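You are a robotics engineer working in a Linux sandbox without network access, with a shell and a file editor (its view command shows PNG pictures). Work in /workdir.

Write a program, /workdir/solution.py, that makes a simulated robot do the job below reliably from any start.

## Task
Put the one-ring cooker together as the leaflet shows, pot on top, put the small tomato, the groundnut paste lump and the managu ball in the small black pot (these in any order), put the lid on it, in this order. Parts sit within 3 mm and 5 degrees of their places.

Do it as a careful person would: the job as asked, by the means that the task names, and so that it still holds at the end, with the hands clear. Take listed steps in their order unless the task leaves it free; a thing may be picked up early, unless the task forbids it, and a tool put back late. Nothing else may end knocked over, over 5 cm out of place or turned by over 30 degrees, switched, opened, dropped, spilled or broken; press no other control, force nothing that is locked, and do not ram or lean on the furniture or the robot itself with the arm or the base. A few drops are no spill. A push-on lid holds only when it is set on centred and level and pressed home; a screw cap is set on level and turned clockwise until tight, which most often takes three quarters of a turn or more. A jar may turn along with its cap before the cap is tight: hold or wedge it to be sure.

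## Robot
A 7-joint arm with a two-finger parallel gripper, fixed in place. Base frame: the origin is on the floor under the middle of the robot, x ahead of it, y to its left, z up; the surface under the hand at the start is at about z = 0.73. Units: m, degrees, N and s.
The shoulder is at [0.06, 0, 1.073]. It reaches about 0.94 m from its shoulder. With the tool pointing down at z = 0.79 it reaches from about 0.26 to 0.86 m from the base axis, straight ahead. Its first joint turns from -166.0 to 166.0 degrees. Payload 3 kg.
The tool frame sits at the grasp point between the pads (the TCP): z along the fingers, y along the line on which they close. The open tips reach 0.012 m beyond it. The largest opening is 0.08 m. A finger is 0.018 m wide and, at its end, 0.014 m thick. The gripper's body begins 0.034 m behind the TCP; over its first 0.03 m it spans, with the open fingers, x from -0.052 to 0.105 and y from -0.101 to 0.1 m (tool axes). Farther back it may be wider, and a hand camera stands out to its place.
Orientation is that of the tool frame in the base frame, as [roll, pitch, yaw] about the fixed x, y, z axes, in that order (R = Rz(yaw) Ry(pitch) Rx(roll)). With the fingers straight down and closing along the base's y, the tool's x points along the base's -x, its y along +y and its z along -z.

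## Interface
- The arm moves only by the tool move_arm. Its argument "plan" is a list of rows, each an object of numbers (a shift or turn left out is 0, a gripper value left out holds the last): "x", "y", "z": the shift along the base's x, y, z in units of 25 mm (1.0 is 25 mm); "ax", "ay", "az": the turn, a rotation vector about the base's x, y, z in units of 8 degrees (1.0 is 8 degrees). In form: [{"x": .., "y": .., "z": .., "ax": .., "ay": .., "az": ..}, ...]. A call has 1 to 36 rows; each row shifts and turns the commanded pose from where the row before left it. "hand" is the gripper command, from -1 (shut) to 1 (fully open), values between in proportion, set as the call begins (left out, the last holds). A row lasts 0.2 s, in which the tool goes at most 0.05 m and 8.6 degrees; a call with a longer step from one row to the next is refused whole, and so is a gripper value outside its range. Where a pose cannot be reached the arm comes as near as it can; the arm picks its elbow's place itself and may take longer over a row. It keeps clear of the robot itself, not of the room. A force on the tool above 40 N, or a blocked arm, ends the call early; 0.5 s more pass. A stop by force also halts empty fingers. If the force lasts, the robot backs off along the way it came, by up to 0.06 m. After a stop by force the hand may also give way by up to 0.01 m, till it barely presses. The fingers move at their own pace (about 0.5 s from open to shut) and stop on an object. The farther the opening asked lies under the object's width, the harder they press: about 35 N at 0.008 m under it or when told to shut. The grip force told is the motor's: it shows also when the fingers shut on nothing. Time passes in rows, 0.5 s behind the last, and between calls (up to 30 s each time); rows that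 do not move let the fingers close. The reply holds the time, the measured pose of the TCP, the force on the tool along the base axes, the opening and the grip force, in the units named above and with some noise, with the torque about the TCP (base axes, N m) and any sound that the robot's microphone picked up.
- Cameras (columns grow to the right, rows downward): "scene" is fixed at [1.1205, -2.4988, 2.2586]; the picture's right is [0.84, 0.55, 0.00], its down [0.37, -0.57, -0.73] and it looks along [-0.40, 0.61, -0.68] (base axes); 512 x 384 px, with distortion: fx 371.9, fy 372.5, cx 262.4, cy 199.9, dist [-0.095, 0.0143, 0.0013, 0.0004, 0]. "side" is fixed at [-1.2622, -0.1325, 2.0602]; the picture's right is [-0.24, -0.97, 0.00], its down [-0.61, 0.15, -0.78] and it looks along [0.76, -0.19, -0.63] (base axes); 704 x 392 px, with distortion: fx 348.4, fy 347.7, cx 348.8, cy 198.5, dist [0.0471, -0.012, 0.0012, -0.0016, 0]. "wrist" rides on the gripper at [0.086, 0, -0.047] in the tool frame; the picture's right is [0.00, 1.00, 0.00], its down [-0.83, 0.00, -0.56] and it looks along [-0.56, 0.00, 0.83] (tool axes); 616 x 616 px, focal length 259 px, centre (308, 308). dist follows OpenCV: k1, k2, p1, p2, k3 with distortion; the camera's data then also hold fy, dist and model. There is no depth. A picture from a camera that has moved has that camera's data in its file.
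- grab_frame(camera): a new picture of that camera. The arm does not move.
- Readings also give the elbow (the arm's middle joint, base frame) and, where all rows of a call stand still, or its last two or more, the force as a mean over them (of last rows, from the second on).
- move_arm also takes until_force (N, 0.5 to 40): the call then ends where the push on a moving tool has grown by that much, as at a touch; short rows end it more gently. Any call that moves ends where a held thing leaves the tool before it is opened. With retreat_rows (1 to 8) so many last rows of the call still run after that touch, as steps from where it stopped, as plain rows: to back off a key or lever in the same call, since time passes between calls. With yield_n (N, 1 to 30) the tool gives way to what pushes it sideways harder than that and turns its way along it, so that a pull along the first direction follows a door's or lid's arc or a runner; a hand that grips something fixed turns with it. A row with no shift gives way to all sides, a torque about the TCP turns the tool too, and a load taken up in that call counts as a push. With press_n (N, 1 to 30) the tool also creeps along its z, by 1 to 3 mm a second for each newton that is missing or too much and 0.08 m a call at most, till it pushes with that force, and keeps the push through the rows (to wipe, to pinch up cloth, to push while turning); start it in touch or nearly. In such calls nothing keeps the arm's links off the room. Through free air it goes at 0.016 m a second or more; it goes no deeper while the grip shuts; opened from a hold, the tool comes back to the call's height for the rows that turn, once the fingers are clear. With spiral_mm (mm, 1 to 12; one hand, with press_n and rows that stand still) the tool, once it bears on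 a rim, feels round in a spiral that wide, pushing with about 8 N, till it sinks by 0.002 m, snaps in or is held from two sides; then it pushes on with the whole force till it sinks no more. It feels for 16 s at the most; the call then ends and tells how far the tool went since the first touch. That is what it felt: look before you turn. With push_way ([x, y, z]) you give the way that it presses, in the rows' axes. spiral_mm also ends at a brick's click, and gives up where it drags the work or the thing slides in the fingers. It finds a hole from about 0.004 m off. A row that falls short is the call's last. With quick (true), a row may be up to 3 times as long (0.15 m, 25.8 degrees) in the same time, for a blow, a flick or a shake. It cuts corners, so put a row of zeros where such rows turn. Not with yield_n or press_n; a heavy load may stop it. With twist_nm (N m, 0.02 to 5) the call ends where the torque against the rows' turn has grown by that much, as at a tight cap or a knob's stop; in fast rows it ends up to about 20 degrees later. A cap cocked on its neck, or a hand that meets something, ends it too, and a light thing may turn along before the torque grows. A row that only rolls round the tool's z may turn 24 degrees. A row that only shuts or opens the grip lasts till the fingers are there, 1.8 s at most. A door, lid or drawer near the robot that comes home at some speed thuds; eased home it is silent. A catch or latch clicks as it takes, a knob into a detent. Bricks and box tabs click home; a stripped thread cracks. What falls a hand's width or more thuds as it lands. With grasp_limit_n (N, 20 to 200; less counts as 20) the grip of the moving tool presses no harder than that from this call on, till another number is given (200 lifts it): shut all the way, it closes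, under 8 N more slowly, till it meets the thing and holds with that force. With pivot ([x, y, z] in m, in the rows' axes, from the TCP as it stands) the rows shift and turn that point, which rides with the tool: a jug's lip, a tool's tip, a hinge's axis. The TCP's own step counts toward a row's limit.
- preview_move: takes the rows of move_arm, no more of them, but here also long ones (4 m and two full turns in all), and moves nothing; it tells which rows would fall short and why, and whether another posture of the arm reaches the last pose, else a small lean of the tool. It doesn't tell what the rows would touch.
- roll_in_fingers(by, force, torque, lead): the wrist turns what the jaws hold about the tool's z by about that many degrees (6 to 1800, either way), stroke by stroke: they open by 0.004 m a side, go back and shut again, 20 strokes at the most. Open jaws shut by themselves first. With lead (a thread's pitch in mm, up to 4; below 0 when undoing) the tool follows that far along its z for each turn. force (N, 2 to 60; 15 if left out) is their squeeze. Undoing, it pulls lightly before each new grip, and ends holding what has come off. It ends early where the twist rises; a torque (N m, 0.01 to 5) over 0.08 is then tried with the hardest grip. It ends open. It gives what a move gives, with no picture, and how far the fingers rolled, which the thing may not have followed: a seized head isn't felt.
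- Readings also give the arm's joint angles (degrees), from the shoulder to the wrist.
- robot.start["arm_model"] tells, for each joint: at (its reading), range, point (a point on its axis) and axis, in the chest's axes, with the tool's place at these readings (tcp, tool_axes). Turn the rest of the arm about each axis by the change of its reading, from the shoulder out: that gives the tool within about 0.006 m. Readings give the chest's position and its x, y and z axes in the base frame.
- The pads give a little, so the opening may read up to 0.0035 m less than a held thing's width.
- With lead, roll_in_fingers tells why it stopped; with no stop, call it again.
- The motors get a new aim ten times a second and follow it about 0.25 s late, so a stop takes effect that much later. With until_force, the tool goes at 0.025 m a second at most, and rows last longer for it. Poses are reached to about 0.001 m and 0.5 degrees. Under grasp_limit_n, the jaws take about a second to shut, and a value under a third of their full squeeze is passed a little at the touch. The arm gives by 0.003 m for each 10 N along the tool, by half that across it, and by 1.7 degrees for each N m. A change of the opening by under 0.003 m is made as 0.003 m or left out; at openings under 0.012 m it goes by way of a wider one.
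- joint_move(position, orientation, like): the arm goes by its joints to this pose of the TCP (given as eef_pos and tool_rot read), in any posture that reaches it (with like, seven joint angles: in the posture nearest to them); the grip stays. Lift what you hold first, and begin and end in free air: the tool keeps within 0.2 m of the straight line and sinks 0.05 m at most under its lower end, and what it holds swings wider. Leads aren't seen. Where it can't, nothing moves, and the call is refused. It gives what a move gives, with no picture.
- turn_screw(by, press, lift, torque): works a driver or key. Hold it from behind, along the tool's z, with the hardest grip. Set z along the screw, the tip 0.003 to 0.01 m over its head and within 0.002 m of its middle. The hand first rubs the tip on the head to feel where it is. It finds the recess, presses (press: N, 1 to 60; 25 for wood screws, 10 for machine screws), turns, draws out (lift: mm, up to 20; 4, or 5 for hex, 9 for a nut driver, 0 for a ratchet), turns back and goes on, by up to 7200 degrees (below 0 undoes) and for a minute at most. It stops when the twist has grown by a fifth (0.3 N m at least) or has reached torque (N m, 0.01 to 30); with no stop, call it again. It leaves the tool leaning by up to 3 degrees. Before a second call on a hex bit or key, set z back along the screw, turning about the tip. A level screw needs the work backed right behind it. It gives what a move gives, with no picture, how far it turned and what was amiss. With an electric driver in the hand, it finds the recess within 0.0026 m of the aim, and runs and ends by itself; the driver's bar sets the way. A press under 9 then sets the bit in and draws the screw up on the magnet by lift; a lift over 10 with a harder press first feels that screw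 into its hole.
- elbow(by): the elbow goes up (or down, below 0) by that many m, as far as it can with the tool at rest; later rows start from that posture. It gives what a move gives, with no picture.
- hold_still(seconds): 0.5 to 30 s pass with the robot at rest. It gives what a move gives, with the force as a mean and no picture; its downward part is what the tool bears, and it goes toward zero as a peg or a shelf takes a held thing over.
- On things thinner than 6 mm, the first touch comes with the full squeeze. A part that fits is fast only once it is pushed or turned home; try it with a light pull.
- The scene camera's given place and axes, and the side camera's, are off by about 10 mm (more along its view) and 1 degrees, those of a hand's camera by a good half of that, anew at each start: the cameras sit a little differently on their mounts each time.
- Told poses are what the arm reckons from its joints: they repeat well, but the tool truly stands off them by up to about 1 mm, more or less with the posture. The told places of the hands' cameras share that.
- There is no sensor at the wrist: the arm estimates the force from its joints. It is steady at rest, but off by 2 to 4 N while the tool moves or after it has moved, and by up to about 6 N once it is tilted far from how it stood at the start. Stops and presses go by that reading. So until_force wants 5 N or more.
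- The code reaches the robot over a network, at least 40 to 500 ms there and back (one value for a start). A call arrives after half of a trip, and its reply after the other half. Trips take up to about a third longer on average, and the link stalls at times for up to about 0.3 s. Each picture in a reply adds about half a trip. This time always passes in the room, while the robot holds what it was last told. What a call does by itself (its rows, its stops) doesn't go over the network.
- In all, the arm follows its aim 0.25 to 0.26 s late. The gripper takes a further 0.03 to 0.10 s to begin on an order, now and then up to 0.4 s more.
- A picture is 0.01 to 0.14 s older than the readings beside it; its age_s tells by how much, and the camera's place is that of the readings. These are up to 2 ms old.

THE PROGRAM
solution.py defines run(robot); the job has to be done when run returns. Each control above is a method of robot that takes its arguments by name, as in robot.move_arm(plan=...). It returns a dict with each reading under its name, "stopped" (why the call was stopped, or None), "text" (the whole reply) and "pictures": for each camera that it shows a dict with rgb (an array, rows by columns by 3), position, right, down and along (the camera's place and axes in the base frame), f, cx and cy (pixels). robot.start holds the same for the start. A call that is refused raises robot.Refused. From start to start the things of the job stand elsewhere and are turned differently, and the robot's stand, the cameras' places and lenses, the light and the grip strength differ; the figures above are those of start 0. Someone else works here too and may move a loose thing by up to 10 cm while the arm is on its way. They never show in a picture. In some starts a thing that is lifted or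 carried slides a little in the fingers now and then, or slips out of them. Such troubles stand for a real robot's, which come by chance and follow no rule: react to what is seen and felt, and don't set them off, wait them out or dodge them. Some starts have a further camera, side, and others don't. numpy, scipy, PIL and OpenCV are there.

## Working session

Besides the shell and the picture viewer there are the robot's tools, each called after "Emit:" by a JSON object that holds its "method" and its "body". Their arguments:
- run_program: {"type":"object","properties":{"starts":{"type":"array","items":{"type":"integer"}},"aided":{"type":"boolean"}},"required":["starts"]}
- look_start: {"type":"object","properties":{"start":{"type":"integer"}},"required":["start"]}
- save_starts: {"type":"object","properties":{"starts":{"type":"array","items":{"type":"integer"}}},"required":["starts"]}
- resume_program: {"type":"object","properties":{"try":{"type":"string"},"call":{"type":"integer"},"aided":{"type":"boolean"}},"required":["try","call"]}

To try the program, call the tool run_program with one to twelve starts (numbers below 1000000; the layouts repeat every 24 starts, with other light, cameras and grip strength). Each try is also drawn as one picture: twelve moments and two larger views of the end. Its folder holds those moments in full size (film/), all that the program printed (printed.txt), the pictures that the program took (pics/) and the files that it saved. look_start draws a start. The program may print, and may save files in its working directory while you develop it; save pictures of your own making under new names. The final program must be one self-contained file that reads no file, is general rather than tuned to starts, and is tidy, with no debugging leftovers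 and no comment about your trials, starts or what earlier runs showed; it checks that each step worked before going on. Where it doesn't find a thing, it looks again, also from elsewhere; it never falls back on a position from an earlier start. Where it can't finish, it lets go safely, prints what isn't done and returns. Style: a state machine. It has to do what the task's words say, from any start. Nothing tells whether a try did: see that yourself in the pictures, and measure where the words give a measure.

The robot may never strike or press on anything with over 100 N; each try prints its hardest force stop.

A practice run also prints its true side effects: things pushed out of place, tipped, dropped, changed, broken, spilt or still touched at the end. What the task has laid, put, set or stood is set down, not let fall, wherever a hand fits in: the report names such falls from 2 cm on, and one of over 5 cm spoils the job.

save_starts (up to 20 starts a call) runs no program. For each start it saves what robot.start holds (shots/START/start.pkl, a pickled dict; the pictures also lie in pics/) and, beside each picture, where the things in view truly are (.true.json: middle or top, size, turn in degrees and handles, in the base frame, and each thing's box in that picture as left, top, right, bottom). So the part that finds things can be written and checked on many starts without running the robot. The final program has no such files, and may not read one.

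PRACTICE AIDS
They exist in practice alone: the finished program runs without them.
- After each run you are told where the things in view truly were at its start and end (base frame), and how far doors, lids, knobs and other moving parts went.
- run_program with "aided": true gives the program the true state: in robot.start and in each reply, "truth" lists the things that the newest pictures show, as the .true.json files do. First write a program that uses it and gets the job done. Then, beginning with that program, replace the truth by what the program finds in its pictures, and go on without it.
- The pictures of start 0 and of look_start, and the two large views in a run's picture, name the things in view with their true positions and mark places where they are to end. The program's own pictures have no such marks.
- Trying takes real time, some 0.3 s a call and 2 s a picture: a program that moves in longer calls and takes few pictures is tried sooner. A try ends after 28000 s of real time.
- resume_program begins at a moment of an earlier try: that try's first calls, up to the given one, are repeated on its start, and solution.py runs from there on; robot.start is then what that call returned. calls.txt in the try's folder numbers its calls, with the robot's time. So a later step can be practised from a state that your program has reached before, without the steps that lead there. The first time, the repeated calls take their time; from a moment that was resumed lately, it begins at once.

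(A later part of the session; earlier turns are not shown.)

```bash
cd /workdir && cat src/f_job.py
```

```text
# ------------------------------------------------------------------ the job

class State(Enum):
    FIND_COOKER = auto()
    SURVEY = auto()
    CHOOSE = auto()
    SEARCH = auto()
    APPROACH = auto()
    NUDGE = auto()
    GRASP = auto()
    CARRY = auto()
    LINE_UP = auto()
    SET_DOWN = auto()
    VERIFY = auto()
    RECOVER = auto()
    LOSS = auto()
    FINISH = auto()
    END = auto()


HIGH = TABLE + 0.39
HOVER = 0.05
BARE = ('table', 'leaf')
TIGHT = 5.0
VISITS = {State.FIND_COOKER: 2, State.SEARCH: 8, State.APPROACH: 16, State.NUDGE: 4, State.CARRY: 12, State.VERIFY: 5}


class Job:
    """The state machine. Each state is a method of the same name that returns the next state."""

    def __init__(self, robot):
        self.arm, self.lens = Arm(robot), Lens()
        self.ways = ways_to_hold()
        self.poses, self.clutter = {}, None
        self.done, self.visits = [], Counter()
        self.kind = None    # the thing being worked on
        self.way = None     # how it is to be held
        self.grip = None    # its pose in the tool frame while it is held
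        self.origin = None  # the hand's pose where it was taken
        self.goal = None    # the hand's pose where it is to be let go
        self.failed = []    # poses of the hand that the arm did not get to

    def run(self):
        state = State.FIND_COOKER
        while state is not State.END:
            self.visits[state, self.kind] += 1
            if self.visits[state, self.kind] > VISITS.get(state, np.inf):
                state = State.FINISH
            try:
                state = getattr(self, state.name.lower())()
            except self.arm.robot.Refused as refusal:
                print(f'Refused: {refusal}')
                state = State.END if state is State.FINISH else State.FINISH
        missing = [kind.name for kind in JOB if kind not in self.done]
        print('Not in place: ' + ', '.join(missing) if missing else 'The cooker is built, the pot is filled and covered.')

    # -------------------------------------------------------------- states

    def find_cooker(self):
        self.arm.go(self.arm.tool.raised(max(0, HIGH - self.arm.tool.p[2])), hand=1.0)
        views = []
        for heading in (np.clip(azimuth(self.arm.tool.p), -60, 60), 0, -45, -80, 45, 80):
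            if not self.arm.go(hand_pose(polar(heading, 0.45, HIGH), heading)):
                break
            views.append(self.arm.picture(self.lens))
            self.lens.table = table_colour(views)
            if self.lens.table is None:
                continue
            for likeness, pose in spot(views[-1:], COOKER, polar(heading, 0.6, TABLE), 0.5, TABLE, BARE):
                facing_away = level(pose.p, azimuth(pose.p) + wrap(pose.yaw - azimuth(pose.p), 90))
                poses = fit(views[-1:], {COOKER: facing_away}, {COOKER: Leeway((0.02, 0.02, 0.01), (1e-3, 1e-3, 5))}, 0.015)
                if likeness > 0.25 and agreement(views[-1:], COOKER, poses)[0] > 0.75:
                    self.poses = {COOKER: level([*poses[COOKER].p[:2], TABLE], poses[COOKER].yaw)}
                    return State.SURVEY
        return State.FIND_COOKER

    def survey(self):
        """Looks over the table, calibrates the camera on the cooker and finds everything else."""
        views = self.overview()
        cooker = self.poses[COOKER].p
        for spin in (100, -80):
            if self.arm.go(looking_at(cooker + DECK * UP, 0.25, azimuth(cooker) + spin)):
                views.append(self.arm.picture(self.lens))
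        if len(views) < 5:
            return State.FINISH
        self.lens.table = table_colour(views)
        self.poses = fit(views, self.poses, {COOKER: resting(COOKER)}, 0.015, calibrate=True)
        if agreement(views, COOKER, self.poses)[0] < 0.7:
            self.lens.mount = Pose(np.zeros(3))
            return State.FIND_COOKER
        self.lens.calibrated = True
        for view in views:
            view.mask_hand()
        for kind in JOB:
            self.locate(views[:6], kind, self.workplace(), 0.55, anywhere=False)
        rigid = {kind: resting(kind) for kind in self.poses if kind not in FOODS}
        self.poses = fit(views, self.poses, rigid, 0.002, calibrate=True)
        self.clutter = Clutter(self.workplace())
        for view in views:
            self.clutter.carve(view, self.poses)
        self.clutter.forget(self.poses)
        self.clutter.lean_leaflet(self.poses[COOKER])
        return State.CHOOSE

    def choose(self):
        self.kind, self.failed = next((kind for kind in JOB if kind not in self.done), None), []
        if self.kind is None:
            return State.FINISH
        return State.APPROACH if self.kind in self.poses else State.SEARCH

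    def search(self):
        """Looks for the thing round the place where it was last, then all over the table."""
        last = self.poses.pop(self.kind, None)
        if last is not None:
            ground = np.array([*last.p[:2], TABLE + 0.03])
            if self.locate(self.look_round(ground, 0.33, 3), self.kind, ground, 0.25):
                return State.APPROACH
        self.arm.go(self.arm.tool.raised(max(0, HIGH - self.arm.tool.p[2])))
        if self.locate(self.overview(), self.kind, self.workplace(), 0.6):
            return State.APPROACH
        return State.SEARCH

    def approach(self):
        """Comes down over the thing in two steps, and looks each time whether it is still there."""
        if self.kind in FOODS and in_pot(self.poses[self.kind], self.poses[POT]):
            return State.VERIFY
        self.way = self.plan()
        if self.way is None:
            return State.SEARCH
        for height in (0.10, 0.04):
            before = self.poses[self.kind]
            above = (before @ self.way.hand).raised(height)
            if not self.travel(above, hand=grip_command(self.way.opening)):
                self.failed.append(above)
                return State.RECOVER
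            if not self.track([self.look()], self.kind):
                return State.SEARCH
            if gap(before.p, self.poses[self.kind].p) > 0.005 or before.angle_to(self.poses[self.kind]) > 6:
                return State.APPROACH
        if not self.has_room(self.poses[self.kind] @ self.way.hand):
            self.failed.append(above)
            return State.APPROACH
        return State.GRASP if self.way.drag is None else State.NUDGE

    def nudge(self):
        """Draws a thing out of a tight corner with the shut fingertips on its top."""
        pose = self.poses[self.kind]
        hand = pose @ self.way.hand
        if not self.touch_down(hand, 0.01):
            self.failed.append(hand)
            return State.RECOVER
        pressing = self.arm.tool.raised(-0.0015)
        self.arm.go(pressing, pressing.moved(self.way.drag), pace=0.003, until_force=20)
        self.poses[self.kind] = pose.moved((self.arm.tool.p - pressing.p) * [1, 1, 0])
        self.arm.go(self.arm.tool.raised(0.05), pace=0.015)
        return State.APPROACH

    def grasp(self):
        hand = self.poses[self.kind] @ self.way.hand
        if not (self.take_gently(hand) if self.kind in FOODS else self.take_firmly(hand)):
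            self.failed.append(hand)
            self.arm.set_opening(self.way.opening)
            return State.RECOVER
        self.grip, self.origin = self.way.grip, hand
        return State.CARRY

    def carry(self):
        if not self.arm.go(self.arm.tool.raised(0.02), pace=0.005):
            return State.RECOVER
        cost, landing = self.best_landing(self.grip.inverse(), self.terrain(self.kind), self.arm.tool)
        if cost == np.inf:
            return State.FINISH
        if not (self.travel(landing.raised(HOVER), pace=0.025) and self.has_room(landing)):
            self.failed.append(landing)
            return State.RECOVER
        return State.LINE_UP

    def line_up(self):
        """Measures the held thing and its place by sight, until the one is over the other."""
        kind = self.kind
        for _ in range(3):
            view = self.look()
            if not self.still_held(view):
                return State.LOSS
            if kind in FOODS:
                self.measure([view], (COOKER, POT))
                self.goal = self.best_landing(self.grip.inverse(), self.terrain(kind), self.arm.tool)[1]
            else:
                self.measure([view], SEATS[kind].parents)
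                self.goal = seat(kind, self.poses, (view.tool @ self.grip).yaw) @ self.grip.inverse()
            if self.goal and self.arm.near(self.goal.raised(HOVER), 0.005, 2):
                break
            if not (self.goal and self.travel(self.goal.raised(HOVER), pace=0.01)):
                return State.RECOVER
        return State.SET_DOWN

    def set_down(self):
        """Lowers the held thing until it is in its place, and lets go."""
        if not (self.lower_food() if self.kind in FOODS else self.lower_part()):
            return State.RECOVER
        self.poses[self.kind], self.grip = self.arm.tool @ self.grip, None
        self.arm.set_opening(max(self.arm.opening + 0.007, release_opening(self.kind)))
        self.arm.go(self.arm.tool.raised(0.03), pace=0.005)
        self.arm.go(self.arm.tool.raised(0.06))
        return State.VERIFY

    def verify(self):
        """Measures where the thing has come to rest; what is not in its place is taken again."""
        kind = self.kind
        if kind in FOODS:
            views = self.look_round(self.poses[POT].p + 0.03 * UP, 0.26, 1, pitches=(30, 22))
            self.measure(views, (COOKER, POT))
            for each in [other for other in FOODS if other in self.done] + [kind]:
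                inside = self.locate(views, each, self.poses[POT].p, 0.06) and in_pot(self.poses[each], self.poses[POT])
            if not inside:
                return State.SEARCH
            if not self.seated(POT, 0.0028):
                self.done.remove(POT)
        else:
            views = self.look_round(self.poses[kind].p + kind.height / 2 * UP, 0.13 + kind.radius, 2)
            self.measure(views, SEATS[kind].parents)
            self.poses[kind] = level([*self.poses[kind].p[:2], seat(kind, self.poses, 0).p[2]], self.poses[kind].yaw)
            if not self.track(views, kind):
                return State.SEARCH
            if not self.seated(kind, 0.0018 if self.visits[State.VERIFY, kind] < 3 else 0.0027):
                return State.APPROACH
        self.done.append(kind)
        return State.CHOOSE

    def recover(self):
        """After a move that failed: backs off, and finds out whether the thing is still in the hand."""
        self.arm.go(self.arm.tool.raised(0.04), pace=0.015)
        if self.grip is None:
            return State.APPROACH
        if not self.still_held(self.look()):
            return State.LOSS
        if self.visits[State.SET_DOWN, self.kind]:
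            self.track(self.look_round(self.poses[COOKER].p + DECK * UP, 0.33, 2, pitches=(0,)), COOKER)
        return State.CARRY

    def loss(self):
        """The thing has slipped out of the hand, and is sought from there."""
        self.grip, self.failed = None, []
        self.arm.set_opening(0.08)
        return State.SEARCH

    def finish(self):
        """Puts back what is still held and takes the hand clear."""
        if self.grip is not None:
            if self.travel(self.origin.raised(0.02), pace=0.025):
                self.arm.go(self.origin.raised(-0.002), pace=0.001, until_force=5)
            else:
                self.arm.go(self.arm.tool.raised(TABLE - self.arm.tool.p[2]), pace=0.002, until_force=5)
            self.grip = None
            self.arm.set_opening(release_opening(self.kind))
        self.arm.go(self.arm.tool.raised(max(0, HIGH - 0.07 - self.arm.tool.p[2])))
        heading = azimuth(self.arm.tool.p)
        self.arm.go(hand_pose(polar(heading, 0.45, HIGH), heading + 45))
        return State.END

    # -------------------------------------------------------------- looking

    def workplace(self):
        return self.poses[COOKER]([-0.1, 0, 0])

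    def overview(self):
        """Pictures of the table from the robot's side and from above its far part."""
        heading, radius = azimuth(self.poses[COOKER].p), gap(self.poses[COOKER].p, SHOULDER)
        near = [hand_pose(polar(heading + off, 0.45, HIGH), heading + off) for off in (-33, 0, 33)]
        far = [hand_pose(polar(heading + off, min(radius + 0.04, 0.82), HIGH - 0.06), heading + off + 180, 30)
               for off in (23, 0, -23)]
        return [self.arm.picture(self.lens) for pose in near + far if self.arm.go(pose)]

    def look(self):
        """Takes a picture, and notes from it what is free and whether anything has been moved."""
        view = self.arm.picture(self.lens)
        if self.grip is not None:
            self.poses[self.kind] = self.arm.tool @ self.grip
        for kind in [kind for kind in self.poses if kind is not self.kind and kind not in self.done]:
            share, tried = agreement([view], kind, self.poses)
            if tried > 50 and share < 0.2:
                self.locate([view], kind, self.poses[kind].p, 0.13, anywhere=False)
        self.clutter.carve(view, self.poses)
        return view

    def look_round(self, point, distance, count, pitches=(0, 15, 30)):
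        """Pictures of a point from so many different sides."""
        terrain, views, spins = self.terrain(None if self.grip is None else self.kind), [], []
        options = [(spin, looking_at(point, distance + farther, spin, pitch), 30 * farther + 0.02 * abs(pitch - pitches[0]))
                   for spin, pitch, farther in product(azimuth(point) + np.arange(-90, 181, 15), pitches, (0, 0.05, 0.1))]
        options = [(spin, pose, cost + terrain.cost(pose.raised(-0.02), 0.08)) for spin, pose, cost in options
                   if stretch(pose) < FULL_STRETCH and terrain.shortfall(pose(self.load()))[-1] < 0]
        for _ in range(count):
            now = course(self.arm.tool)[3]
            rated = [(cost + 0.005 * abs(spin - now), spin, pose) for spin, pose, cost in options
                     if cost < np.inf and all(abs(spin - other) > 70 for other in spins)]
            if rated:
                _, spin, pose = min(rated, key=lambda option: option[0])
                spins.append(spin)
                if self.travel(pose):
                    views.append(self.look())
        return views or [self.look()]

    def rests(self, kind, anywhere):
        """What the thing may lie on: (height, colours round it, the thing that bounds the place)."""
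        rests = [(TABLE + BOARD, ('white', 'table'), None)] if kind in FOODS else []
        if kind not in FOODS or anywhere:
            rests.append((TABLE, BARE, None))
        if anywhere:
            rests.append((TABLE + DECK, ('brown', 'red', 'black', 'table'), COOKER))
            if kind in FOODS and POT in self.poses:
                rests.append((self.poses[POT].p[2] + POT_FLOOR, tuple(set(PAINTS) - {kind.marks[0][0]}), POT))
            if kind in SEATS and all(parent in self.poses for parent in SEATS[kind].parents):
                rests.append((seat(kind, self.poses, 0).p[2], ('brown', 'red', 'black', 'table'), COOKER))
        return rests

    def sightings(self, views, kind, near, within, anywhere):
        """Where the thing shows within a distance of a point: [(share of its outline, pose)], the likeliest first."""
        found = []
        for height, ground, holder in self.rests(kind, anywhere) if views else []:
            for likeness, pose in spot(views, kind, near, within, height, ground):
                if likeness < (0.2 if holder is POT else 0.3 if kind in FOODS else 0.1):
                    continue
                if holder and gap(pose.p, self.poses[holder].p) > holder.radius:
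                    continue
                for leeway, trust in [(resting(kind), 1)] + [(askew(kind), 0.8)] * (anywhere and len(views) > 1):
                    poses = fit(views, self.poses | {kind: pose}, {kind: leeway}, 0.006)
                    share = agreement(views, kind, poses)[0]
                    if kind in (CROWN, CAP) and has_bore(views, kind, poses[kind]):
                        continue
                    if share > enough(kind) or holder is POT:  # in the black pot the colour alone tells
                        found.append((share * trust * np.sqrt(likeness), share, poses[kind]))
        return [option[1:] for option in sorted(found, key=lambda option: -option[0])]

    def locate(self, views, kind, near, within, anywhere=True, better_than=0):
        """Finds the thing within a distance of a point. True if it was found."""
        for share, pose in self.sightings(views, kind, near, within, anywhere):
            if share > better_than:
                self.shift(kind, pose)
                if self.clutter:
                    self.clutter.forget({kind: self.poses[kind]})
                return True
        return False

    def shift(self, kind, pose):
        """Notes a thing's new pose; what stands on the cooker goes with it."""
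        if kind is COOKER:
            pose = level(pose.p, self.poses[COOKER].yaw + wrap(pose.yaw - self.poses[COOKER].yaw, 90))
            for part in self.done:
                self.poses[part] = pose @ self.poses[COOKER].inverse() @ self.poses[part]
        self.poses[kind] = pose

    def track(self, views, kind):
        """Measures a thing that should be about where it was, or else looks close by. True if it was seen."""
        guesses = [(self.poses[kind], resting(kind), 0.006, 0), (self.poses[kind], askew(kind), 0.006, 0.08)]
        share, pose = best_fit(views, self.poses, kind, guesses[:len(views)])
        share *= paint_share(views, kind, pose) > 0.2
        if share < 0.75 and self.locate(views, kind, self.poses[kind].p, 0.13, len(views) > 1, better_than=share + 0.1):
            return True
        if share > enough(kind):
            self.shift(kind, pose)
        return share > enough(kind)

    def measure(self, views, kinds):
        """Makes the poses of things that stand still more exact, as far as they show."""
        for kind in kinds:
            leeway = Leeway((0.001, 0.001, 1e-5), (1e-3, 1e-3, 1) if kind.period else NO_TURN)
            poses = fit(views, self.poses, {kind: leeway}, 0.003)
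            share, tried = agreement(views, kind, poses)
            if share > enough(kind) and tried > 30:
                old, new = self.poses[kind], poses[kind]
                trust = 0.25 if kind is COOKER and self.done else 1  # only its ring is sharp, and that gets covered
                self.shift(kind, level(old.p + trust * (new.p - old.p), old.yaw + trust * wrap(new.yaw - old.yaw)))

    def seated(self, kind, tolerance):
        pose = self.poses[kind]
        place = seat(kind, self.poses, pose.yaw)
        twist = abs(wrap(pose.yaw - place.yaw)) if kind.period else 0
        return gap(pose.p, place.p) < tolerance and abs(pose.p[2] - place.p[2]) < 0.0025 and max(pose.tilt, twist) < 3.5

    def still_held(self, view):
        """Whether the thing is in the hand; if so, its pose there is measured."""
        kind = self.kind
        if kind not in FOODS and self.arm.opening < 0.5 * HELD_WIDTH[kind]:
            return False
        give = {POT: (2, 0.5, 4), **dict.fromkeys(FOODS, NO_TURN)}.get(kind, (0.3, 0.5, 1))
        steady = Leeway((0.0012, 0.0008, 0.001), give, view.tool)
        slid = Leeway((0.004, 0.001, 0.005), NO_TURN if kind in FOODS else (give[0], 6, 5), view.tool)
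        guesses = [(view.tool @ level(np.zeros(3), twist) @ self.grip, *trial)
                   for twist in ((0, -4, 4) if kind is POT else (0,))
                   for trial in ((steady, 0.002, 0), (slid, 0.006 + 0.08 * kind.radius, 0.12))]
        share, pose = best_fit([view], self.poses, kind, guesses)
        if kind in FOODS and share < 0.5 and self.arm.steady_squeeze() < 0.3:
            return False
        if share > enough(kind) - 0.15:
            self.poses[kind] = by_its_teeth(view, pose) if kind is CROWN else pose
            self.grip = view.tool.inverse() @ self.poses[kind]
        return True

    # -------------------------------------------------------------- planning and moving

    def terrain(self, without=None):
        return Terrain(self.clutter, {kind: pose for kind, pose in self.poses.items() if kind is not without})

    def shunned(self, tool):
        """A cost for poses like those that the arm did not get to."""
        return 4 * sum(gap(tool.p, other.p) < 0.03 and tool.angle_to(other) < 20 for other in self.failed)

    def best_landing(self, hand, terrain, start):
        spin = course(start)[3]
        rated = [(cost + self.shunned(tool) + 0.004 * abs(course(tool)[3] - spin), tool)
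                 for cost, tool in landings(self.kind, hand, self.poses, terrain) if cost < np.inf]
        return min(rated, key=lambda option: option[0], default=(np.inf, None))

    def rated_ways(self, ways, pose, terrain):
        """The ways to bring the hand to a thing with their costs, the best first."""
        tools = [pose @ way.hand for way in ways]
        costs = [way.cost + terrain.cost(tool, way.opening) + self.shunned(tool) for way, tool in zip(ways, tools)]
        return sorted(zip(costs, ways), key=lambda option: option[0])

    def plan(self):
        """The way to hold the thing that leaves most room, both where it lies and where it is to go."""
        terrain, pose = self.terrain(self.kind), self.poses[self.kind]
        rated = self.rated_ways(self.ways[self.kind], pose, terrain)
        if rated[0][0] > TIGHT and self.kind in (CROWN, CAP, LID) and pose.p[2] < TABLE + 0.005:
            way = self.plan_drag(rated[0][0], terrain)
            if way is not None:
                return way
        lowest, best = np.inf, None
        for cost, way in rated[:1 if self.kind in FOODS else 120]:
            if cost >= lowest:
                break
            cost += self.best_landing(way.grip.inverse(), terrain, pose @ way.hand)[0]
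            if cost < lowest:
                lowest, best = cost, way
        return best

    def plan_drag(self, present, terrain):
        """A way to draw the thing over free table to where a grasp costs less than at present, or None."""
        kind, pose, middle = self.kind, self.poses[self.kind], self.workplace()
        goals, shares = [], np.linspace(0.2, 1, 5)
        for length, heading in product((0.03, 0.06, 0.09), range(0, 360, 30)):
            drag = length * unit(heading)
            free = all(terrain.shortfall(pose(kind.points) + share * drag)[0] < 0 for share in shares)
            if free and gap(pose.p + drag, middle) < gap(pose.p, middle) + 0.02:
                goals.append((self.rated_ways(self.ways[kind][1::6], pose.moved(drag), terrain)[0][0] + 15 * length, drag))
        ways = self.rated_ways([*presses(kind)], pose, terrain)[:40]
        options = [(after + max(cost, *(terrain.cost((pose @ way.hand).moved(share * drag), 0) for share in shares)), way, drag)
                   for after, drag in sorted(goals, key=lambda goal: goal[0])[:5] for cost, way in ways]
        cost, way, drag = min(options, key=lambda option: option[0], default=(np.inf, None, None))
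        return Grasp(way.hand, 0, cost, drag=drag) if cost < present else None

    def has_room(self, target):
        """Whether the arm, with its elbow as it stands, will keep clear of things at a pose."""
        points = arm_points(target, [swivel(self.arm.tool, self.arm.elbow)])
        return self.terrain(self.kind).shortfall(points)[0] < 0.004

    def load(self):
        """Points under the fingers and what they hold, in the tool frame."""
        held = [] if self.grip is None else [self.grip(underside(self.kind))]
        return np.vstack([finger_points(0.03), finger_points(0.08), *held])

    def travel(self, target, pace=0.04, **options):
        """Goes to a pose: up, across over everything on the way, and down."""
        start, load = self.arm.tool, self.load()
        if gap(start.p, target.p) < 0.006 and start.angle_to(target) < 7:
            return self.arm.go(target, pace=min(pace, 0.02), **options)
        terrain = self.terrain(None if self.grip is None else self.kind)
        height = max(pose.p[2] + terrain.shortfall(np.vstack([arm_points(pose, (-40, -20, 0, 20, 40)), pose(load)]))[-1]
                     for pose in between(start, target, np.linspace(0, 1, 40)))
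        stops = [pose.raised(max(0, height - pose.p[2])) for pose in (start, target)]
        if not self.arm.go(*stops, pace=pace, **options):
            return False
        self.arm.raise_elbow()
        return height <= target.p[2] or self.arm.go(target, pace=pace)

    def touch_down(self, hand, slack):
        """Lowers the hand till it bears on something. True if that is at most `slack` above the pose."""
        above = hand.raised(0.012)
        if not (self.arm.go(above, pace=0.005, until_force=12) and self.arm.settle(above)):
            return False
        self.arm.go(self.arm.tool.raised(-0.02), pace=0.001, until_force=5)
        return self.arm.stopped and self.arm.tool.p[2] - hand.p[2] < slack

    def take_firmly(self, hand):
        if not (self.arm.go(hand.raised(0.033), hand, pace=0.004, until_force=8) and self.arm.settle(hand)):
            return False
        self.arm.set_opening(0)
        return abs(self.arm.opening - HELD_WIDTH[self.kind]) < 0.003

    def take_gently(self, hand):
        """Slides the fingers down over a food, a little narrower each time, until they lift it.

        Jaws that close on a thing press too hard for these, so they are only set while they are above it.
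        """
        widest, squeeze = FOOD_HOLD[self.kind]
        if not (self.arm.go(hand.raised(0.033), hand, pace=0.004, until_force=8) and self.arm.settle(hand)):
            return False
        self.arm.set_opening(widest)
        for opening in widest - 0.00094 * np.arange(2, 12):
            self.arm.set_opening(opening + 0.007)
            self.arm.go(hand.raised(0.022), pace=0.01)
            self.arm.set_opening(opening)
            self.arm.go(hand, pace=0.002, until_force=14)
            if self.arm.tool.p[2] > hand.p[2] + 0.004:
                return False
            if self.arm.squeeze > squeeze / 2:
                self.arm.go(hand.raised(0.008), pace=0.002)
                if self.arm.steady_squeeze() > squeeze:
                    return True
                self.arm.go(hand, pace=0.002, until_force=8)
        return False

    def lower_part(self):
        """True if the part has come to bear at the height of its seat."""
        slack = 0.003 if self.visits[State.SET_DOWN, self.kind] < 3 else 0.008
        return self.touch_down(self.goal, slack) and self.arm.opening > 0.5 * HELD_WIDTH[self.kind]

    def lower_food(self):
        """True if the hand has gone about as deep into the pot as it can."""
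        if self.arm.go(self.goal.raised(0.012), pace=0.004, until_force=7):
            self.arm.go(self.goal.raised(-0.0025), pace=0.0015, until_force=5)
        return self.arm.tool.p[2] - self.goal.p[2] < 0.012


def enough(kind):
    """The share of a thing's outline that has to be seen for it to count as found."""
    return 0.6 if kind in (CROWN, CAP, LID) else 0.45


def underside(kind):
    return np.vstack([kind.points, lattice((-1, 1), (-1, 1), 0, 0.25) * kind.radius * 0.7])


def run(robot):
    Job(robot).run()
```

```bash
cd /workdir && cat src/a_geometry.py src/b_models.py src/e_arm.py
```

```text
"""Builds the one-ring cooker as its leaflet shows, fills the pot and puts the lid on.

Things are found in the wrist camera's pictures by their colours, and measured by fitting the
outlines of simple models. A state machine takes them one by one: locate, plan, approach, grasp,
carry, set down, verify. Units: m, N and degrees.
"""
from collections import Counter
from dataclasses import dataclass, field
from enum import Enum, auto
from functools import cached_property
from itertools import product

import cv2
import numpy as np
from scipy.spatial import ConvexHull
from scipy.spatial.transform import Rotation

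TABLE = 0.73
SHOULDER = np.array([0.06, 0.0, 1.073])
CAMERA = np.array([0.0858, 0.0, -0.047])
UP = np.array([0.0, 0.0, 1.0])
FINGERS_DOWN = np.diag([-1.0, 1.0, -1.0])


# ------------------------------------------------------------------ geometry

def unit(angle):
    return np.array([np.cos(np.radians(angle)), np.sin(np.radians(angle)), 0.0])


def wrap(angle, period=360.0):
    return (angle + period / 2) % period - period / 2


def turn(vector):
    return Rotation.from_rotvec(vector, degrees=True).as_matrix()


def across(vector, axis):
    """The direction of the part of a vector that is square to an axis."""
    rest = vector - vector @ axis / (axis @ axis) * axis
    return rest / np.linalg.norm(rest)


def azimuth(point):
    return np.degrees(np.arctan2(point[1] - SHOULDER[1], point[0] - SHOULDER[0]))


def polar(angle, radius, z):
    return np.array([*(SHOULDER + radius * unit(angle))[:2], z])


def gap(a, b):
    return np.linalg.norm(a[:2] - b[:2])


@dataclass
class Pose:
    p: np.ndarray
    R: np.ndarray = field(default_factory=lambda: np.eye(3))

    def __matmul__(self, other):
        return Pose(self(other.p), self.R @ other.R)

    def __call__(self, points):
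        return np.asarray(points) @ self.R.T + self.p

    def inverse(self):
        back = np.linalg.inv(self.R)
        return Pose(-back @ self.p, back)

    def moved(self, shift):
        return Pose(self.p + shift, self.R)

    def raised(self, height):
        return self.moved(height * UP)

    def angle_to(self, other):
        return np.degrees(Rotation.from_matrix(other.R @ self.R.T).magnitude())

    @property
    def yaw(self):
        return np.degrees(np.arctan2(self.R[1, 0] - self.R[0, 1], self.R[0, 0] + self.R[1, 1]))

    @property
    def tilt(self):
        return np.degrees(np.arccos(np.clip(self.R[2, 2], -1, 1)))


def level(point, yaw=0.0):
    return Pose(np.array(point, float), turn(yaw * UP))


def hand_pose(point, spin, pitch=0.0, roll=0.0):
    """The tool spun about the vertical, pitched (camera up) and rolled over one finger."""
    return Pose(np.array(point, float), turn(spin * UP) @ FINGERS_DOWN @ turn([roll, pitch, 0]))


def ring(radius, z, count=48):
    angles = np.arange(count) * 2 * np.pi / count
    return np.c_[radius * np.cos(angles), radius * np.sin(angles), np.full(count, z)]


def lathe(*profile, count=48):
    return np.vstack([ring(radius, z, count) for radius, z in profile])


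def box(xs, ys, zs, rounding=0.0):
    corners = np.array(list(product(xs, ys, zs)), float)
    if not rounding:
        return corners
    signs = np.sign(corners - corners.mean(0))
    ways = np.array([w for w in product((0, 0.5, 1), repeat=3) if max(w) == 1])
    ways /= np.linalg.norm(ways, axis=1, keepdims=True)
    return (corners[:, None] + signs[:, None] * rounding * (ways - 1)).reshape(-1, 3)


def ball(width, height):
    """A ball that has sagged a little: its lower half is fuller than its upper."""
    angles = np.radians(np.arange(-75, 76, 15))
    power = np.where(angles < 0, 0.6, 1)
    rise = np.sign(angles) * abs(np.sin(angles)) ** power
    return lathe(*zip(width / 2 * np.cos(angles) ** power, height / 2 * (1 + rise)), count=24)


def around(count, *clouds):
    return [cloud @ turn(360 / count * k * UP).T for k in range(count) for cloud in clouds]


# ------------------------------------------------------------------ what the things look like

# Colours beside the table's, as log(G/R), log(B/G), log(G): mean and spread.
PAINTS = {
    'table': ((-0.01, 0.01, 0.0), (0.04, 0.04, 0.35)),
    'steel': ((-0.17, 0.22, 0.1), (0.035, 0.045, 0.3)),
    'black': ((-0.12, 0.25, -1.15), (0.08, 0.13, 0.4)),
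    'brown': ((-0.54, -0.13, -0.5), (0.08, 0.11, 0.3)),
    'white': ((-0.20, 0.11, 0.3), (0.035, 0.04, 0.3)),
    'red': ((-1.05, -0.23, -0.7), (0.22, 0.15, 0.3)),
    'leaf': ((-0.04, -0.12, -0.6), (0.06, 0.09, 0.25)),
    'tan': ((-0.38, -0.07, 0.08), (0.04, 0.05, 0.25)),
}

# Weights of R, G and B under which the inside of an outline is brighter than its outside.
BLUER, DULLER, DARKER, REDDER = (0, 0, 1), (0, 0, -1), (-1, -1, 0), (1, -1, 0)


def band(inner, outer):
    return lambda x, y: (np.hypot(x, y) >= inner) & (np.hypot(x, y) <= outer)


def frame(inner, outer):
    return lambda x, y: np.abs(np.maximum(abs(x), abs(y)) - (inner + outer) / 2) <= (outer - inner) / 2


def bars(start, end, half_width, both=False):
    def along_x(x, y):
        return (abs(x) >= start) & (abs(x) <= end) & (abs(y) <= half_width)
    return lambda x, y: along_x(x, y) | (both & along_x(y, x))


@dataclass
class Edge:
    """A convex point cloud whose outline, moved out by `swell`, shows in a picture up to the height `below`."""
    cloud: np.ndarray
    contrast: tuple
    swell: float = 0.0
    below: float = 1.0


def holds(cloud, other):
    middle = (other.min(0) + other.max(0)) / 2
    return bool(np.all((middle > cloud.min(0) - 0.002) & (middle < cloud.max(0) + 0.002)))


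class Kind:
    """A thing's model, with its origin in the middle of its foot.

    solids: convex point clouds that make up its body.
    edges: the outlines by which it is measured; it strays from them by about `roughness`.
    marks: (paint, height, region) as seen from above; 'ground' is whatever it rests on.
    period: the turn after which it looks the same; 0 for a round thing.
    """

    def __init__(self, name, solids, edges, marks, period=0, roughness=0.0003):
        self.name, self.solids, self.edges, self.marks = name, solids, edges, marks
        self.period, self.roughness = period, roughness
        self.points = np.vstack(solids)
        self.height = self.points[:, 2].max()
        self.radius = np.hypot(*self.points[:, :2].T).max()
        self.faces = [np.unique(ConvexHull(s).equations.round(6), axis=0) for s in solids]
        self.apart = [[not (holds(s, e.cloud) or holds(e.cloud, s)) for s in solids] for e in edges]


def food(name, paint, contrast, width, height, roughness):
    marks = [(paint, 0.7 * height, band(0, 0.018)), ('ground', 0.5 * height, band(0.033, 0.042))]
    return Kind(name, [ball(width, height)], [Edge(ball(width, height), contrast)], marks, roughness=roughness)


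BOARD, DECK, RING_TOP = 0.008, 0.058, 0.070
POT_RIM, POT_MOUTH, POT_HEIGHT, POT_FLOOR = 0.0773, 0.075, 0.078, 0.004
POT_HANDLE = ([(0.083, -0.0219, 0.066), (0.095, -0.0213, 0.0664)], [(0.103, -0.011, 0.0669), (0.103, 0.011, 0.0669)],
              [(0.095, 0.0213, 0.0664), (0.083, 0.0219, 0.066)])
LEAFLET_SLOPE = 2.2
LID_KNOB = lathe((0.0155, 0.031), (0.0155, 0.039))

COOKER = Kind(
    'cooker',
    solids=[box((-0.105, 0.105), (-0.105, 0.105), (0, DECK)),
            *around(4, box((0.083, 0.097), (-0.097, 0.097), (DECK, 0.064))),
            box((-0.135, -0.105), (-0.02, 0.02), (0.008, 0.048)),
            lathe((0.029, DECK), (0.029, RING_TOP), count=16),
            box((0.036, 0.044), (-0.004, 0.004), (DECK, 0.079))],
    edges=[Edge(np.vstack([box((-0.105, 0.105), (-0.105, 0.105), (0.008, DECK), rounding=0.009),
                           *around(4, box((0.09, 0.097), (-0.085, 0.085), (0.06, 0.0635)))]), REDDER),
           Edge(ring(0.0292, RING_TOP), BLUER)],
    marks=[('brown', DECK, frame(0.088, 0.102)), ('ground', 0.03, frame(0.125, 0.145))], period=90)
CROWN = Kind(
    'burner crown',
    solids=[lathe((0.02, 0), (0.029, 0.008), (0.029, 0.021), count=16)],
    edges=[Edge(ring(0.0283, 0.021), BLUER), Edge(ring(0.0185, 0.021), DULLER)],
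    marks=[('steel', 0.021, band(0, 0.027)), ('ground', 0.015, band(0.034, 0.044))], roughness=0.0009)
CAP = Kind(
    'burner cap',
    solids=[lathe((0.017, 0), (0.028, 0.006), (0.028, 0.015), count=16)],
    edges=[Edge(lathe((0.0278, 0.007), (0.0278, 0.0133)), DARKER)],
    marks=[('black', 0.014, band(0, 0.025)), ('ground', 0.01, band(0.033, 0.043))])
SUPPORT = Kind(
    'pan support',
    solids=around(4, box((0.079, 0.085), (-0.085, 0.085), (0, 0.006)),
                  box((0.034, 0.085), (-0.003, 0.003), (0.034, 0.046)),
                  box((0.079, 0.085), (-0.003, 0.003), (0.006, 0.034))),
    edges=[Edge(bar, DARKER) for bar in around(4, box((0.0785, 0.0848), (-0.085, 0.085), (0.0003, 0.006), 0.001),
                                               box((0.035, 0.0845), (-0.0025, 0.0025), (0.0345, 0.0455), 0.001))],
    marks=[('black', 0.004, frame(0.079, 0.085)), ('black', 0.042, bars(0.038, 0.08, 0.003, both=True)),
           ('ground', 0.004, frame(0.05, 0.07))], period=90)
POT = Kind(
    'pot',
    solids=[lathe((0.075, 0), (0.079, POT_HEIGHT), count=24),
            *around(2, box((0.078, 0.107), (-0.026, 0.026), (0.06, 0.072)))],
    edges=[Edge(ring(0.0755, 0.0776, 96), DULLER),
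           Edge(lathe((0.0716, 0.0005), (0.0746, 0.008), (0.08, POT_HEIGHT)), DARKER, below=0.066),
           *[Edge(wire, DARKER, swell=0.0042) for wire in around(2, *POT_HANDLE)]],
    marks=[('black', POT_HEIGHT, band(0, 0.072)), ('ground', POT_HEIGHT, band(0.085, 0.097)),
           ('black', 0.068, bars(0.099, 0.107, 0.02))], period=180)
LID = Kind(
    'lid',
    solids=[lathe((0.072, 0), (0.081, 0.007), (0.081, 0.01), (0.016, 0.022), count=24), LID_KNOB[::3]],
    edges=[Edge(ring(0.0812, 0.0088), BLUER), Edge(LID_KNOB, DARKER)],
    marks=[('steel', 0.012, band(0.045, 0.076)), ('black', 0.039, band(0, 0.012)),
           ('ground', 0.009, band(0.086, 0.098))])
TOMATO = food('tomato', 'red', REDDER, 0.049, 0.039, 0.001)
PASTE = food('groundnut paste', 'tan', (1, 0, -1), 0.048, 0.0335, 0.0012)
MANAGU = food('managu ball', 'leaf', (0, 0.6, -1), 0.051, 0.0365, 0.0016)
FOODS = (MANAGU, TOMATO, PASTE)
JOB = (CROWN, CAP, SUPPORT, POT, *FOODS, LID)


# ------------------------------------------------------------------ the arm

class Arm:
    """Moves the robot between poses and keeps its last readings."""

    def __init__(self, robot):
        self.robot, self.bias, self.misfits = robot, np.zeros(3), []
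        self.note(robot.start)
        camera = camera_pose(robot.start['pictures']['wrist'])
        self.mount = Pose(CAMERA, self.tool.R.T @ camera.R)
        self.align(camera)

    def note(self, reply):
        self.told = Pose(np.array(reply['eef_pos']), Rotation.from_euler('xyz', reply['tool_rot'], degrees=True).as_matrix())
        self.tool, self.elbow = Pose(self.told.p + self.bias, self.told.R), np.array(reply['elbow'])
        self.opening, self.squeeze = reply['opening'], reply['finger_force']
        self.stopped = bool(reply['stopped']) or 'leant on' in reply['text']

    def align(self, camera):
        """Fits the camera's place on the hand and the bias of the arm's readings to how the two have disagreed."""
        self.misfits.append(np.c_[self.told.R, np.eye(3, 2), camera.p - self.told(CAMERA)])
        rows, misfit = np.hsplit(np.vstack(self.misfits), [5])
        offsets = np.linalg.solve(rows.T @ rows + 0.03 * np.eye(5), rows.T @ misfit)[:, 0]
        self.mount.p, self.bias = CAMERA + offsets[:3], np.r_[offsets[3:], 0]

    def follow(self, path, **options):
        """Runs through the poses, one to a row, and comes to rest. False if it was stopped."""
        rows = []
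        for before, after in zip([self.tool, *path], path):
            rotation = Rotation.from_matrix(after.R @ before.R.T).as_rotvec(degrees=True)
            values = [*(after.p - before.p) / 0.025, *rotation / 8]
            rows.append(dict(zip(('x', 'y', 'z', 'ax', 'ay', 'az'), map(float, values))))
        rows += [{}, {}]
        for first in range(0, len(rows), 36):
            self.note(self.robot.move_arm(plan=rows[first:first + 36], **options))
            if self.stopped:
                return False
        return True

    def go(self, *targets, pace=0.04, **options):
        """Goes through the targets, at most `pace` metres to a row. True if it arrived."""
        path = []
        for start, end in zip([self.tool, *targets], targets):
            a, b = course(start), course(end)
            length = np.linalg.norm((b - a)[:3] * [np.radians(max(a[1], b[1])), 1, 1])
            turning = abs(b[3] - a[3]) + np.linalg.norm((b - a)[4:])
            steps = np.ones(int(max(length / pace, turning / 7.5)) + 1)
            if len(steps) > 1 and pace > 0.005:
                steps = np.r_[0.5, steps[1:], 0.5]
            path += between(start, end, np.cumsum(steps) / steps.sum())
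        return self.follow(path, **options) and self.near(targets[-1], 0.004, 2.5)

    def near(self, target, distance, angle):
        return np.linalg.norm(self.tool.p - target.p) < distance and self.tool.angle_to(target) < angle

    def settle(self, target):
        """Takes out what is left of the way to a pose; the joints stick, so whole corrections overshoot."""
        for _ in range(4):
            if self.near(target, 0.0007, 0.6):
                break
            if not self.follow(between(self.tool, target, [0.7])):
                return False
        return self.near(target, 0.002, 1.5)

    def raise_elbow(self):
        """Brings the elbow back to the top of its circle, for which the moves are planned."""
        if abs(swivel(self.tool, self.elbow)) > 12:
            self.note(self.robot.elbow(by=0.2))

    def set_opening(self, width):
        self.note(self.robot.move_arm(plan=[{}] * 3, hand=grip_command(width)))

    def steady_squeeze(self):
        """The grip force as a mean of several readings."""
        return np.mean([self.squeeze, *(self.robot.hold_still(seconds=0.5)['finger_force'] for _ in range(3))])

    def picture(self, lens):
        picture = self.robot.grab_frame(camera='wrist')['pictures']['wrist']
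        if not lens.calibrated:
            self.align(camera_pose(picture))
        self.tool = camera_pose(picture) @ self.mount.inverse()
        return View(picture, self.tool, self.opening, lens)


def grip_command(width):
    return float(np.clip(width / 0.04 - 1, -1, 1))
```

```bash
cd /workdir && cat src/d_plan.py
```

```text
# ------------------------------------------------------------------ room for the hand

class Clutter:
    """Whatever else stands on the table: the space that no picture has shown to be empty."""

    def __init__(self, centre):
        self.sheet = Sheet(centre, 0.7, 0.007)
        self.levels = TABLE + np.arange(0, 0.32, 0.012)
        self.filled = np.ones((self.sheet.size, self.sheet.size, len(self.levels)), bool)
        self.seen = np.zeros(self.filled.shape[:2], bool)

    def carve(self, view, poses):
        """Empties what lies in front of the bare table or above a known thing in this picture."""
        floor = np.where(view.paints['table'] + view.paints['leaf'] > 0.4, 0, np.inf).astype(np.float32)
        for kind, pose in sorted(poses.items(), key=lambda item: item[1].p[2] + item[0].height):
            for corners in (pose(solid) for solid in kind.solids):
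                pixels = view.project(corners)
                if pixels.min() > -1e4:
                    hull, top = cv2.convexHull(np.int32(pixels)), corners[:, 2].max()
                    cv2.fillConvexPoly(floor, hull, top)
                    cv2.polylines(floor, [hull], True, top, 7)
        floor = cv2.dilate(np.where(view.clear > 0, floor, np.inf).astype(np.float32), np.ones((7, 7)))
        i, j, k = np.nonzero(self.filled)
        u, v = np.rint(view.project(np.c_[self.sheet.xy[i, j], self.levels[k]])).astype(int).T
        shown = (u >= 0) & (u < floor.shape[1]) & (v >= 0) & (v < floor.shape[0])
        i, j, k, u, v = (a[shown] for a in (i, j, k, u, v))
        self.filled[i, j, k] = self.levels[k] < floor[v, u]
        self.seen |= sample(view.clear, self.sheet.pixels(view, TABLE)) > 0.99

    def forget(self, poses):
        """Takes the known things, and the blind corners beside them, out of the clutter."""
        for kind, pose in poses.items():
            patch = np.zeros(self.filled.shape[:2], np.uint8)
            cv2.fillConvexPoly(patch, cv2.convexHull(self.sheet.index(pose(kind.points))[:, ::-1].astype(np.int32)), 1)
            near = cv2.distanceTransform(1 - patch, cv2.DIST_L2, 3) * self.sheet.cell < (0.05 if kind in FOODS else 0.025)
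            self.filled &= ~(near[..., None] & (self.levels < pose.p[2] + kind.height + 0.04))

    def lean_leaflet(self, cooker):
        """Empties the space over the leaflet, which leans back behind the cooker."""
        x, y = ((self.sheet.xy - cooker.p[:2]) @ cooker.R[:2, :2]).transpose(2, 0, 1)
        foot = x[self.filled[..., 0] & (x > 0.11) & (abs(y) < 0.18)].min(initial=0.2)
        face = TABLE + 0.02 + LEAFLET_SLOPE * (x - foot)
        self.filled &= ~(((x >= foot) & (abs(y) < 0.28))[..., None] & (self.levels > face[..., None]))

    def heights(self):
        """The top of the clutter that stands on the table, for each cell."""
        table = np.zeros(self.seen.shape, np.uint8)
        bare = cv2.erode(np.uint8(~self.filled[..., 0]), np.ones((3, 3)))
        _, patches, stats, _ = cv2.connectedComponentsWithStats(bare)
        largest = patches == 1 + stats[1:, cv2.CC_STAT_AREA].argmax()
        cv2.fillConvexPoly(table, cv2.convexHull(cv2.findNonZero(np.uint8(largest))), 1)
        inside = cv2.erode(table & self.seen, np.ones((13, 13)))
        stack = np.cumprod(self.filled, axis=2).sum(2) * inside
        return np.where(stack > 0, self.levels[stack.astype(int) - 1] + 0.006, 0)


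def lattice(xs, ys, z, pitch=0.01):
    return np.array(list(product(*(np.linspace(a, b, int((b - a) / pitch) + 2) for a, b in (xs, ys)), [z])))


HAND_BODY = np.vstack([lattice((-0.022, 0.022), (-0.101, 0.101), -0.034),
                       lattice((0.022, 0.105), (-0.045, 0.045), -0.034),
                       *[lattice((x, x), (-0.101, 0.101), z) for x, z in ((0.034, -0.045), (-0.034, -0.045))],
                       *[lattice((x, x), (-0.101, 0.101), z) for x in (-0.034, 0.034) for z in (-0.075, -0.1)],
                       lattice((-0.052, -0.052), (-0.06, 0.06), -0.055), lattice((0.11, 0.11), (-0.045, 0.045), -0.08),
                       lathe((0.055, -0.11), (0.06, -0.14), (0.06, -0.17), count=16)])
ARM_BALL = lathe((0.018, -0.059), (0.044, -0.044), (0.062, 0), count=10)
FULL_STRETCH = 0.714


def finger_points(opening):
    one = np.vstack([lattice((-0.009, 0.009), (opening / 2, opening / 2 + thick), z, 0.005)
                     for thick, z in ((0.013, 0.012), (0.016, -0.005), (0.022, -0.02), (0.028, -0.034))])
    return np.vstack([one, one * [1, -1, 1]])


def flange_of(tool):
    return tool.p - 0.207 * tool.R[:, 2]


def wrist_of(tool, forearm):
    """The point in which the wrist's axes cross, for a direction of the forearm."""
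    return flange_of(tool) - 0.088 * across(forearm, tool.R[:, 2])


def stretch(tool):
    """How near to the shoulder the wrist can be."""
    return np.linalg.norm(wrist_of(tool, flange_of(tool) - SHOULDER) - SHOULDER)


def posture(tool, lean):
    """The wrist and the forearm's direction, with the elbow leaning by an angle to the right of the top."""
    forearm = flange_of(tool) - SHOULDER
    for _ in range(3):
        wrist = wrist_of(tool, forearm)
        span = np.linalg.norm(wrist - SHOULDER)
        line = (wrist - SHOULDER) / span
        bend = np.arccos(min(1, (span ** 2 + 0.393 ** 2 - 0.327 ** 2) / (2 * span * 0.393))) + 0.212
        forearm = np.cos(bend) * line - np.sin(bend) * turn(lean * line) @ across(UP, line)
    return wrist, forearm


def swivel(tool, elbow):
    """The angle by which the elbow leans to the right of the top of its circle."""
    lean = 0
    for _ in range(3):
        line = posture(tool, lean)[0] - SHOULDER
        top, out = across(UP, line), across(elbow - SHOULDER, line)
        lean = np.degrees(np.arctan2(np.cross(top, out) @ line / np.linalg.norm(line), top @ out))
    return lean


def spin_and_lean(tool):
    """The tool's spin, counted within the last joint's range, and its lean in its own axes."""
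    swing = Rotation.align_vectors([tool.R[:, 2]], [-UP])[0].as_matrix()
    middle = azimuth(tool.p) + 45
    spin = middle + wrap(Pose(tool.p, swing.T @ tool.R @ FINGERS_DOWN).yaw - middle)
    return spin, Rotation.from_matrix(hand_pose(tool.p, spin).R.T @ tool.R).as_rotvec(degrees=True)


def course(tool):
    """A pose as azimuth, radius, height, spin, pitch and roll: what changes evenly on a move."""
    spin, (roll, pitch, _) = spin_and_lean(tool)
    return np.array([azimuth(tool.p), gap(tool.p, SHOULDER), tool.p[2], spin, pitch, roll])


def between(start, end, shares):
    """Poses on the way from one to another, on an arc round the shoulder and drawn in where out of reach."""
    a, b, path = course(start), course(end), []
    for share in shares:
        heading, radius, z, *angles = a + share * (b - a)
        excess = stretch(hand_pose(polar(heading, radius, z), *angles)) - FULL_STRETCH - 0.003
        path.append(hand_pose(polar(heading, radius - 1.1 * max(0, excess), z), *angles))
    return path


def arm_points(tool, leans=(0,)):
    """Points on the underside of the hand's body, the wrist and the forearm, which bulges to the left."""
    middles = [flange_of(tool)]
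    for lean in leans:
        wrist, forearm = posture(tool, lean)
        left = np.cross(across(forearm, tool.R[:, 2]), tool.R[:, 2])
        middles += [wrist + aside * left - back * forearm
                    for aside, back in ((0, 0), (0.045, 0), (0.09, 0), (0.06, 0.1), (0.02, 0.2))]
    return np.vstack([tool(HAND_BODY), *(middle + ARM_BALL for middle in middles)])


class Terrain:
    """The height of everything on the table, swollen by a few margins."""
    MARGINS = (0.003, 0.006, 0.012, 0.021)

    def __init__(self, clutter, poses):
        self.sheet = Sheet(clutter.sheet.xy.mean((0, 1)), 0.7, 0.003)
        height = np.float32(clutter.heights()[tuple(clutter.sheet.index(self.sheet.xy).transpose(2, 0, 1))])
        for kind, pose in poses.items():
            for corners in (pose(solid) for solid in kind.solids):
                layer = np.zeros_like(height)
                cv2.fillConvexPoly(layer, cv2.convexHull(self.sheet.index(corners)[:, ::-1].astype(np.int32)),
                                   corners[:, 2].max())
                if kind is POT:
                    layer[np.linalg.norm(self.sheet.xy - pose.p[:2], axis=2) < POT_MOUTH] = pose.p[2] + POT_FLOOR
                if kind in FOODS:
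                    out = np.linalg.norm(self.sheet.xy - pose.p[:2], axis=2) / kind.radius
                    layer -= kind.height / 2 * (1 - np.sqrt(1 - np.minimum(out, 1) ** 2))
                np.maximum(height, layer, out=height)
        sizes = [2 * round(margin / self.sheet.cell) + 1 for margin in self.MARGINS]
        self.swollen = np.array([cv2.dilate(height, cv2.getStructuringElement(cv2.MORPH_ELLIPSE, (size, size))) + margin
                                 for size, margin in zip(sizes, self.MARGINS)])

    def shortfall(self, points):
        """How far the points would have to rise to keep each margin."""
        i, j = self.sheet.index(points).T
        return (self.swollen[:, i, j] - points[:, 2]).max(1)

    def cost(self, tool, opening):
        """How awkward a pose of the hand is; infinite where it is out of reach or touches something."""
        reach = max(stretch(tool), stretch(tool.raised(0.08)))
        twist = abs(wrap(Pose(tool.p, tool.R @ FINGERS_DOWN).yaw - azimuth(tool.p) - 45))
        if reach > FULL_STRETCH or twist > 158:
            return np.inf
        body, tips = self.shortfall(arm_points(tool)) > 0, self.shortfall(tool(finger_points(opening))) > 0
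        if body[0] or tips[0] or tool(HAND_BODY)[:, 2].min() < TABLE + 0.012:
            return np.inf
        return body @ (0, 3, 1.5, 0.7) + tips @ (0, 2, 1, 0.4) + max(0, reach - 0.695) * 60 + max(0, twist - 125) * 0.05


# ------------------------------------------------------------------ ways to hold the things

@dataclass
class Grasp:
    """The hand's pose in a thing's frame.

    Once lifted, the thing sags by an angle about the tool's x; with `drag` it is only drawn that way over the table.
    """
    hand: Pose
    opening: float
    cost: float
    sag: float = 0
    drag: np.ndarray = None

    @property
    def grip(self):
        pivot = Pose(np.array([0, 0, -0.022]))
        return pivot @ Pose(np.zeros(3), turn([self.sag, 0, 0])) @ pivot.inverse() @ self.hand.inverse()


def pinches(contact, lowest, opening, spins, pitches, rolls=(0,)):
    """Grasps with the pads' lower middle on a point of the thing and their tips above `lowest`."""
    for spin, pitch, roll in product(spins, pitches, rolls):
        hand = hand_pose(contact, spin, pitch, roll) @ Pose(np.array([0, 0, -0.005]))
        hand = hand.raised(max(0, lowest - hand(finger_points(opening))[:, 2].min()))
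        yield Grasp(hand, opening, 0.025 * abs(pitch) + 0.5 * abs(roll))


def ways_to_hold():
    spins, pitches = range(0, 360, 10), (-15, -8, 0, 8, 15, 22, 29, 36, 43)
    ways = {CROWN: [*pinches((0, 0, 0.0125), 0.007, 0.074, spins, pitches, (-3, 0, 3))],
            CAP: [*pinches((0, 0, 0.0105), 0.005, 0.072, spins, pitches, (-3, 0, 3))],
            LID: [*pinches((0, 0, 0.030), 0.0225, 0.052, spins, pitches)], SUPPORT: [], POT: []}
    for kind in FOODS:
        ways[kind] = [*pinches((0, 0, 0.0175), 0.004, 2 * kind.radius + 0.014, spins, pitches[:7])]
    for side in range(0, 360, 90):
        ways[SUPPORT] += pinches(0.046 * unit(side) + 0.036 * UP, 0, 0.026, (side, side + 180), pitches[1:7])
    for side, camera in product([*range(40, 141, 10), *range(220, 321, 10)], (90, -90)):
        hand = hand_pose(POT_RIM * unit(side) + (POT_HEIGHT - 0.018) * UP, side + camera)
        ways[POT].append(Grasp(hand, 0.03, 0.015 * abs(wrap(side - camera / 90 * 50, 180)), 5.1 * np.sign(camera)))
    return ways


def presses(kind):
    """Poses of the shut hand, in a round thing's frame, with the fingertips on the middle of its top."""
    tips = Pose(np.array([0, 0, -0.012]))
    for spin, pitch, roll in product(range(0, 360, 15), range(-15, 46, 10), (-14, -7, 0, 7, 14)):
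        hand = hand_pose((0, 0, 0), spin, pitch, roll) @ tips
        top = kind.height - (0.007 if kind is CROWN else 0)
        yield Grasp(hand.raised(top - hand(finger_points(0))[:, 2].min()), 0, 0.02 * abs(pitch) + 0.1 * abs(roll))


@dataclass
class Seat:
    """Where a part belongs: centred on its parents, so high above the first one's foot and so turned against it."""
    parents: tuple
    height: float
    yaw: float = 0
    period: float = 0


SEATS = {CROWN: Seat((COOKER,), 0.062, 0, 15), CAP: Seat((CROWN,), 0.014), SUPPORT: Seat((COOKER,), DECK, 0, 90),
         POT: Seat((COOKER, SUPPORT), 0.104, 90, 180), LID: Seat((POT,), 0.072)}
HELD_WIDTH = {CROWN: 0.057, CAP: 0.0545, SUPPORT: 0.0055, POT: 0.005, LID: 0.031}
FOOD_HOLD = {TOMATO: (0.049, 1.0), MANAGU: (0.054, 1.0), PASTE: (0.049, 0.55)}  # widest opening, squeeze


def seat(kind, poses, yaw):
    """The pose in which a part belongs that is nearest to the given yaw."""
    place = SEATS[kind]
    base, middle = poses[place.parents[0]], np.mean([poses[parent].p for parent in place.parents], axis=0)
    if place.period:
        yaw += wrap(base.yaw + place.yaw - yaw, place.period)
    return level([*middle[:2], base.p[2] + place.height], yaw)


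def release_opening(kind):
    return 2 * kind.radius + 0.006 if kind in FOODS else HELD_WIDTH[kind] + 0.015


def landings(kind, hand, poses, terrain):
    """Poses of the hand in which the thing it holds is at its place: [(cost, pose)]."""
    opening = release_opening(kind)
    if kind not in FOODS:
        tools = [seat(kind, poses, yaw) @ hand for yaw in range(0, 360, SEATS[kind].period or 15)]
        return [(terrain.cost(tool, opening), tool) for tool in tools]
    pot, found = poses[POT], []
    others = [poses[other].p for other in FOODS if other is not kind and other in poses and in_pot(poses[other], pot)]
    for radius, side, lift in product((0.02, 0.031, 0.035), range(0, 360, 10), (0, 0.014)):
        point = pot.p + radius * unit(side) + (POT_HEIGHT - 0.0305 + lift) * UP
        gaps = np.array([gap(point, other) for other in others])
        crowding = 1000 * np.maximum(0, 0.053 - gaps).sum() + 400 * abs(gaps - 0.056).sum() + 400 * (0.035 - radius)
        for spin in range(side, side + 360, 180 if radius > 0.03 else 90):
            tool = hand_pose(point, spin)
            found.append((crowding + 800 * lift + terrain.cost(tool, opening), tool))
    return found


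def looking_at(point, distance, spin, pitch=0.0):
    """The pose of the hand that shows a point in the middle of the picture."""
    aim = hand_pose(point, spin, pitch)
    return aim @ Pose(-CAMERA - distance * np.array([-0.562, 0, 0.827]))
```

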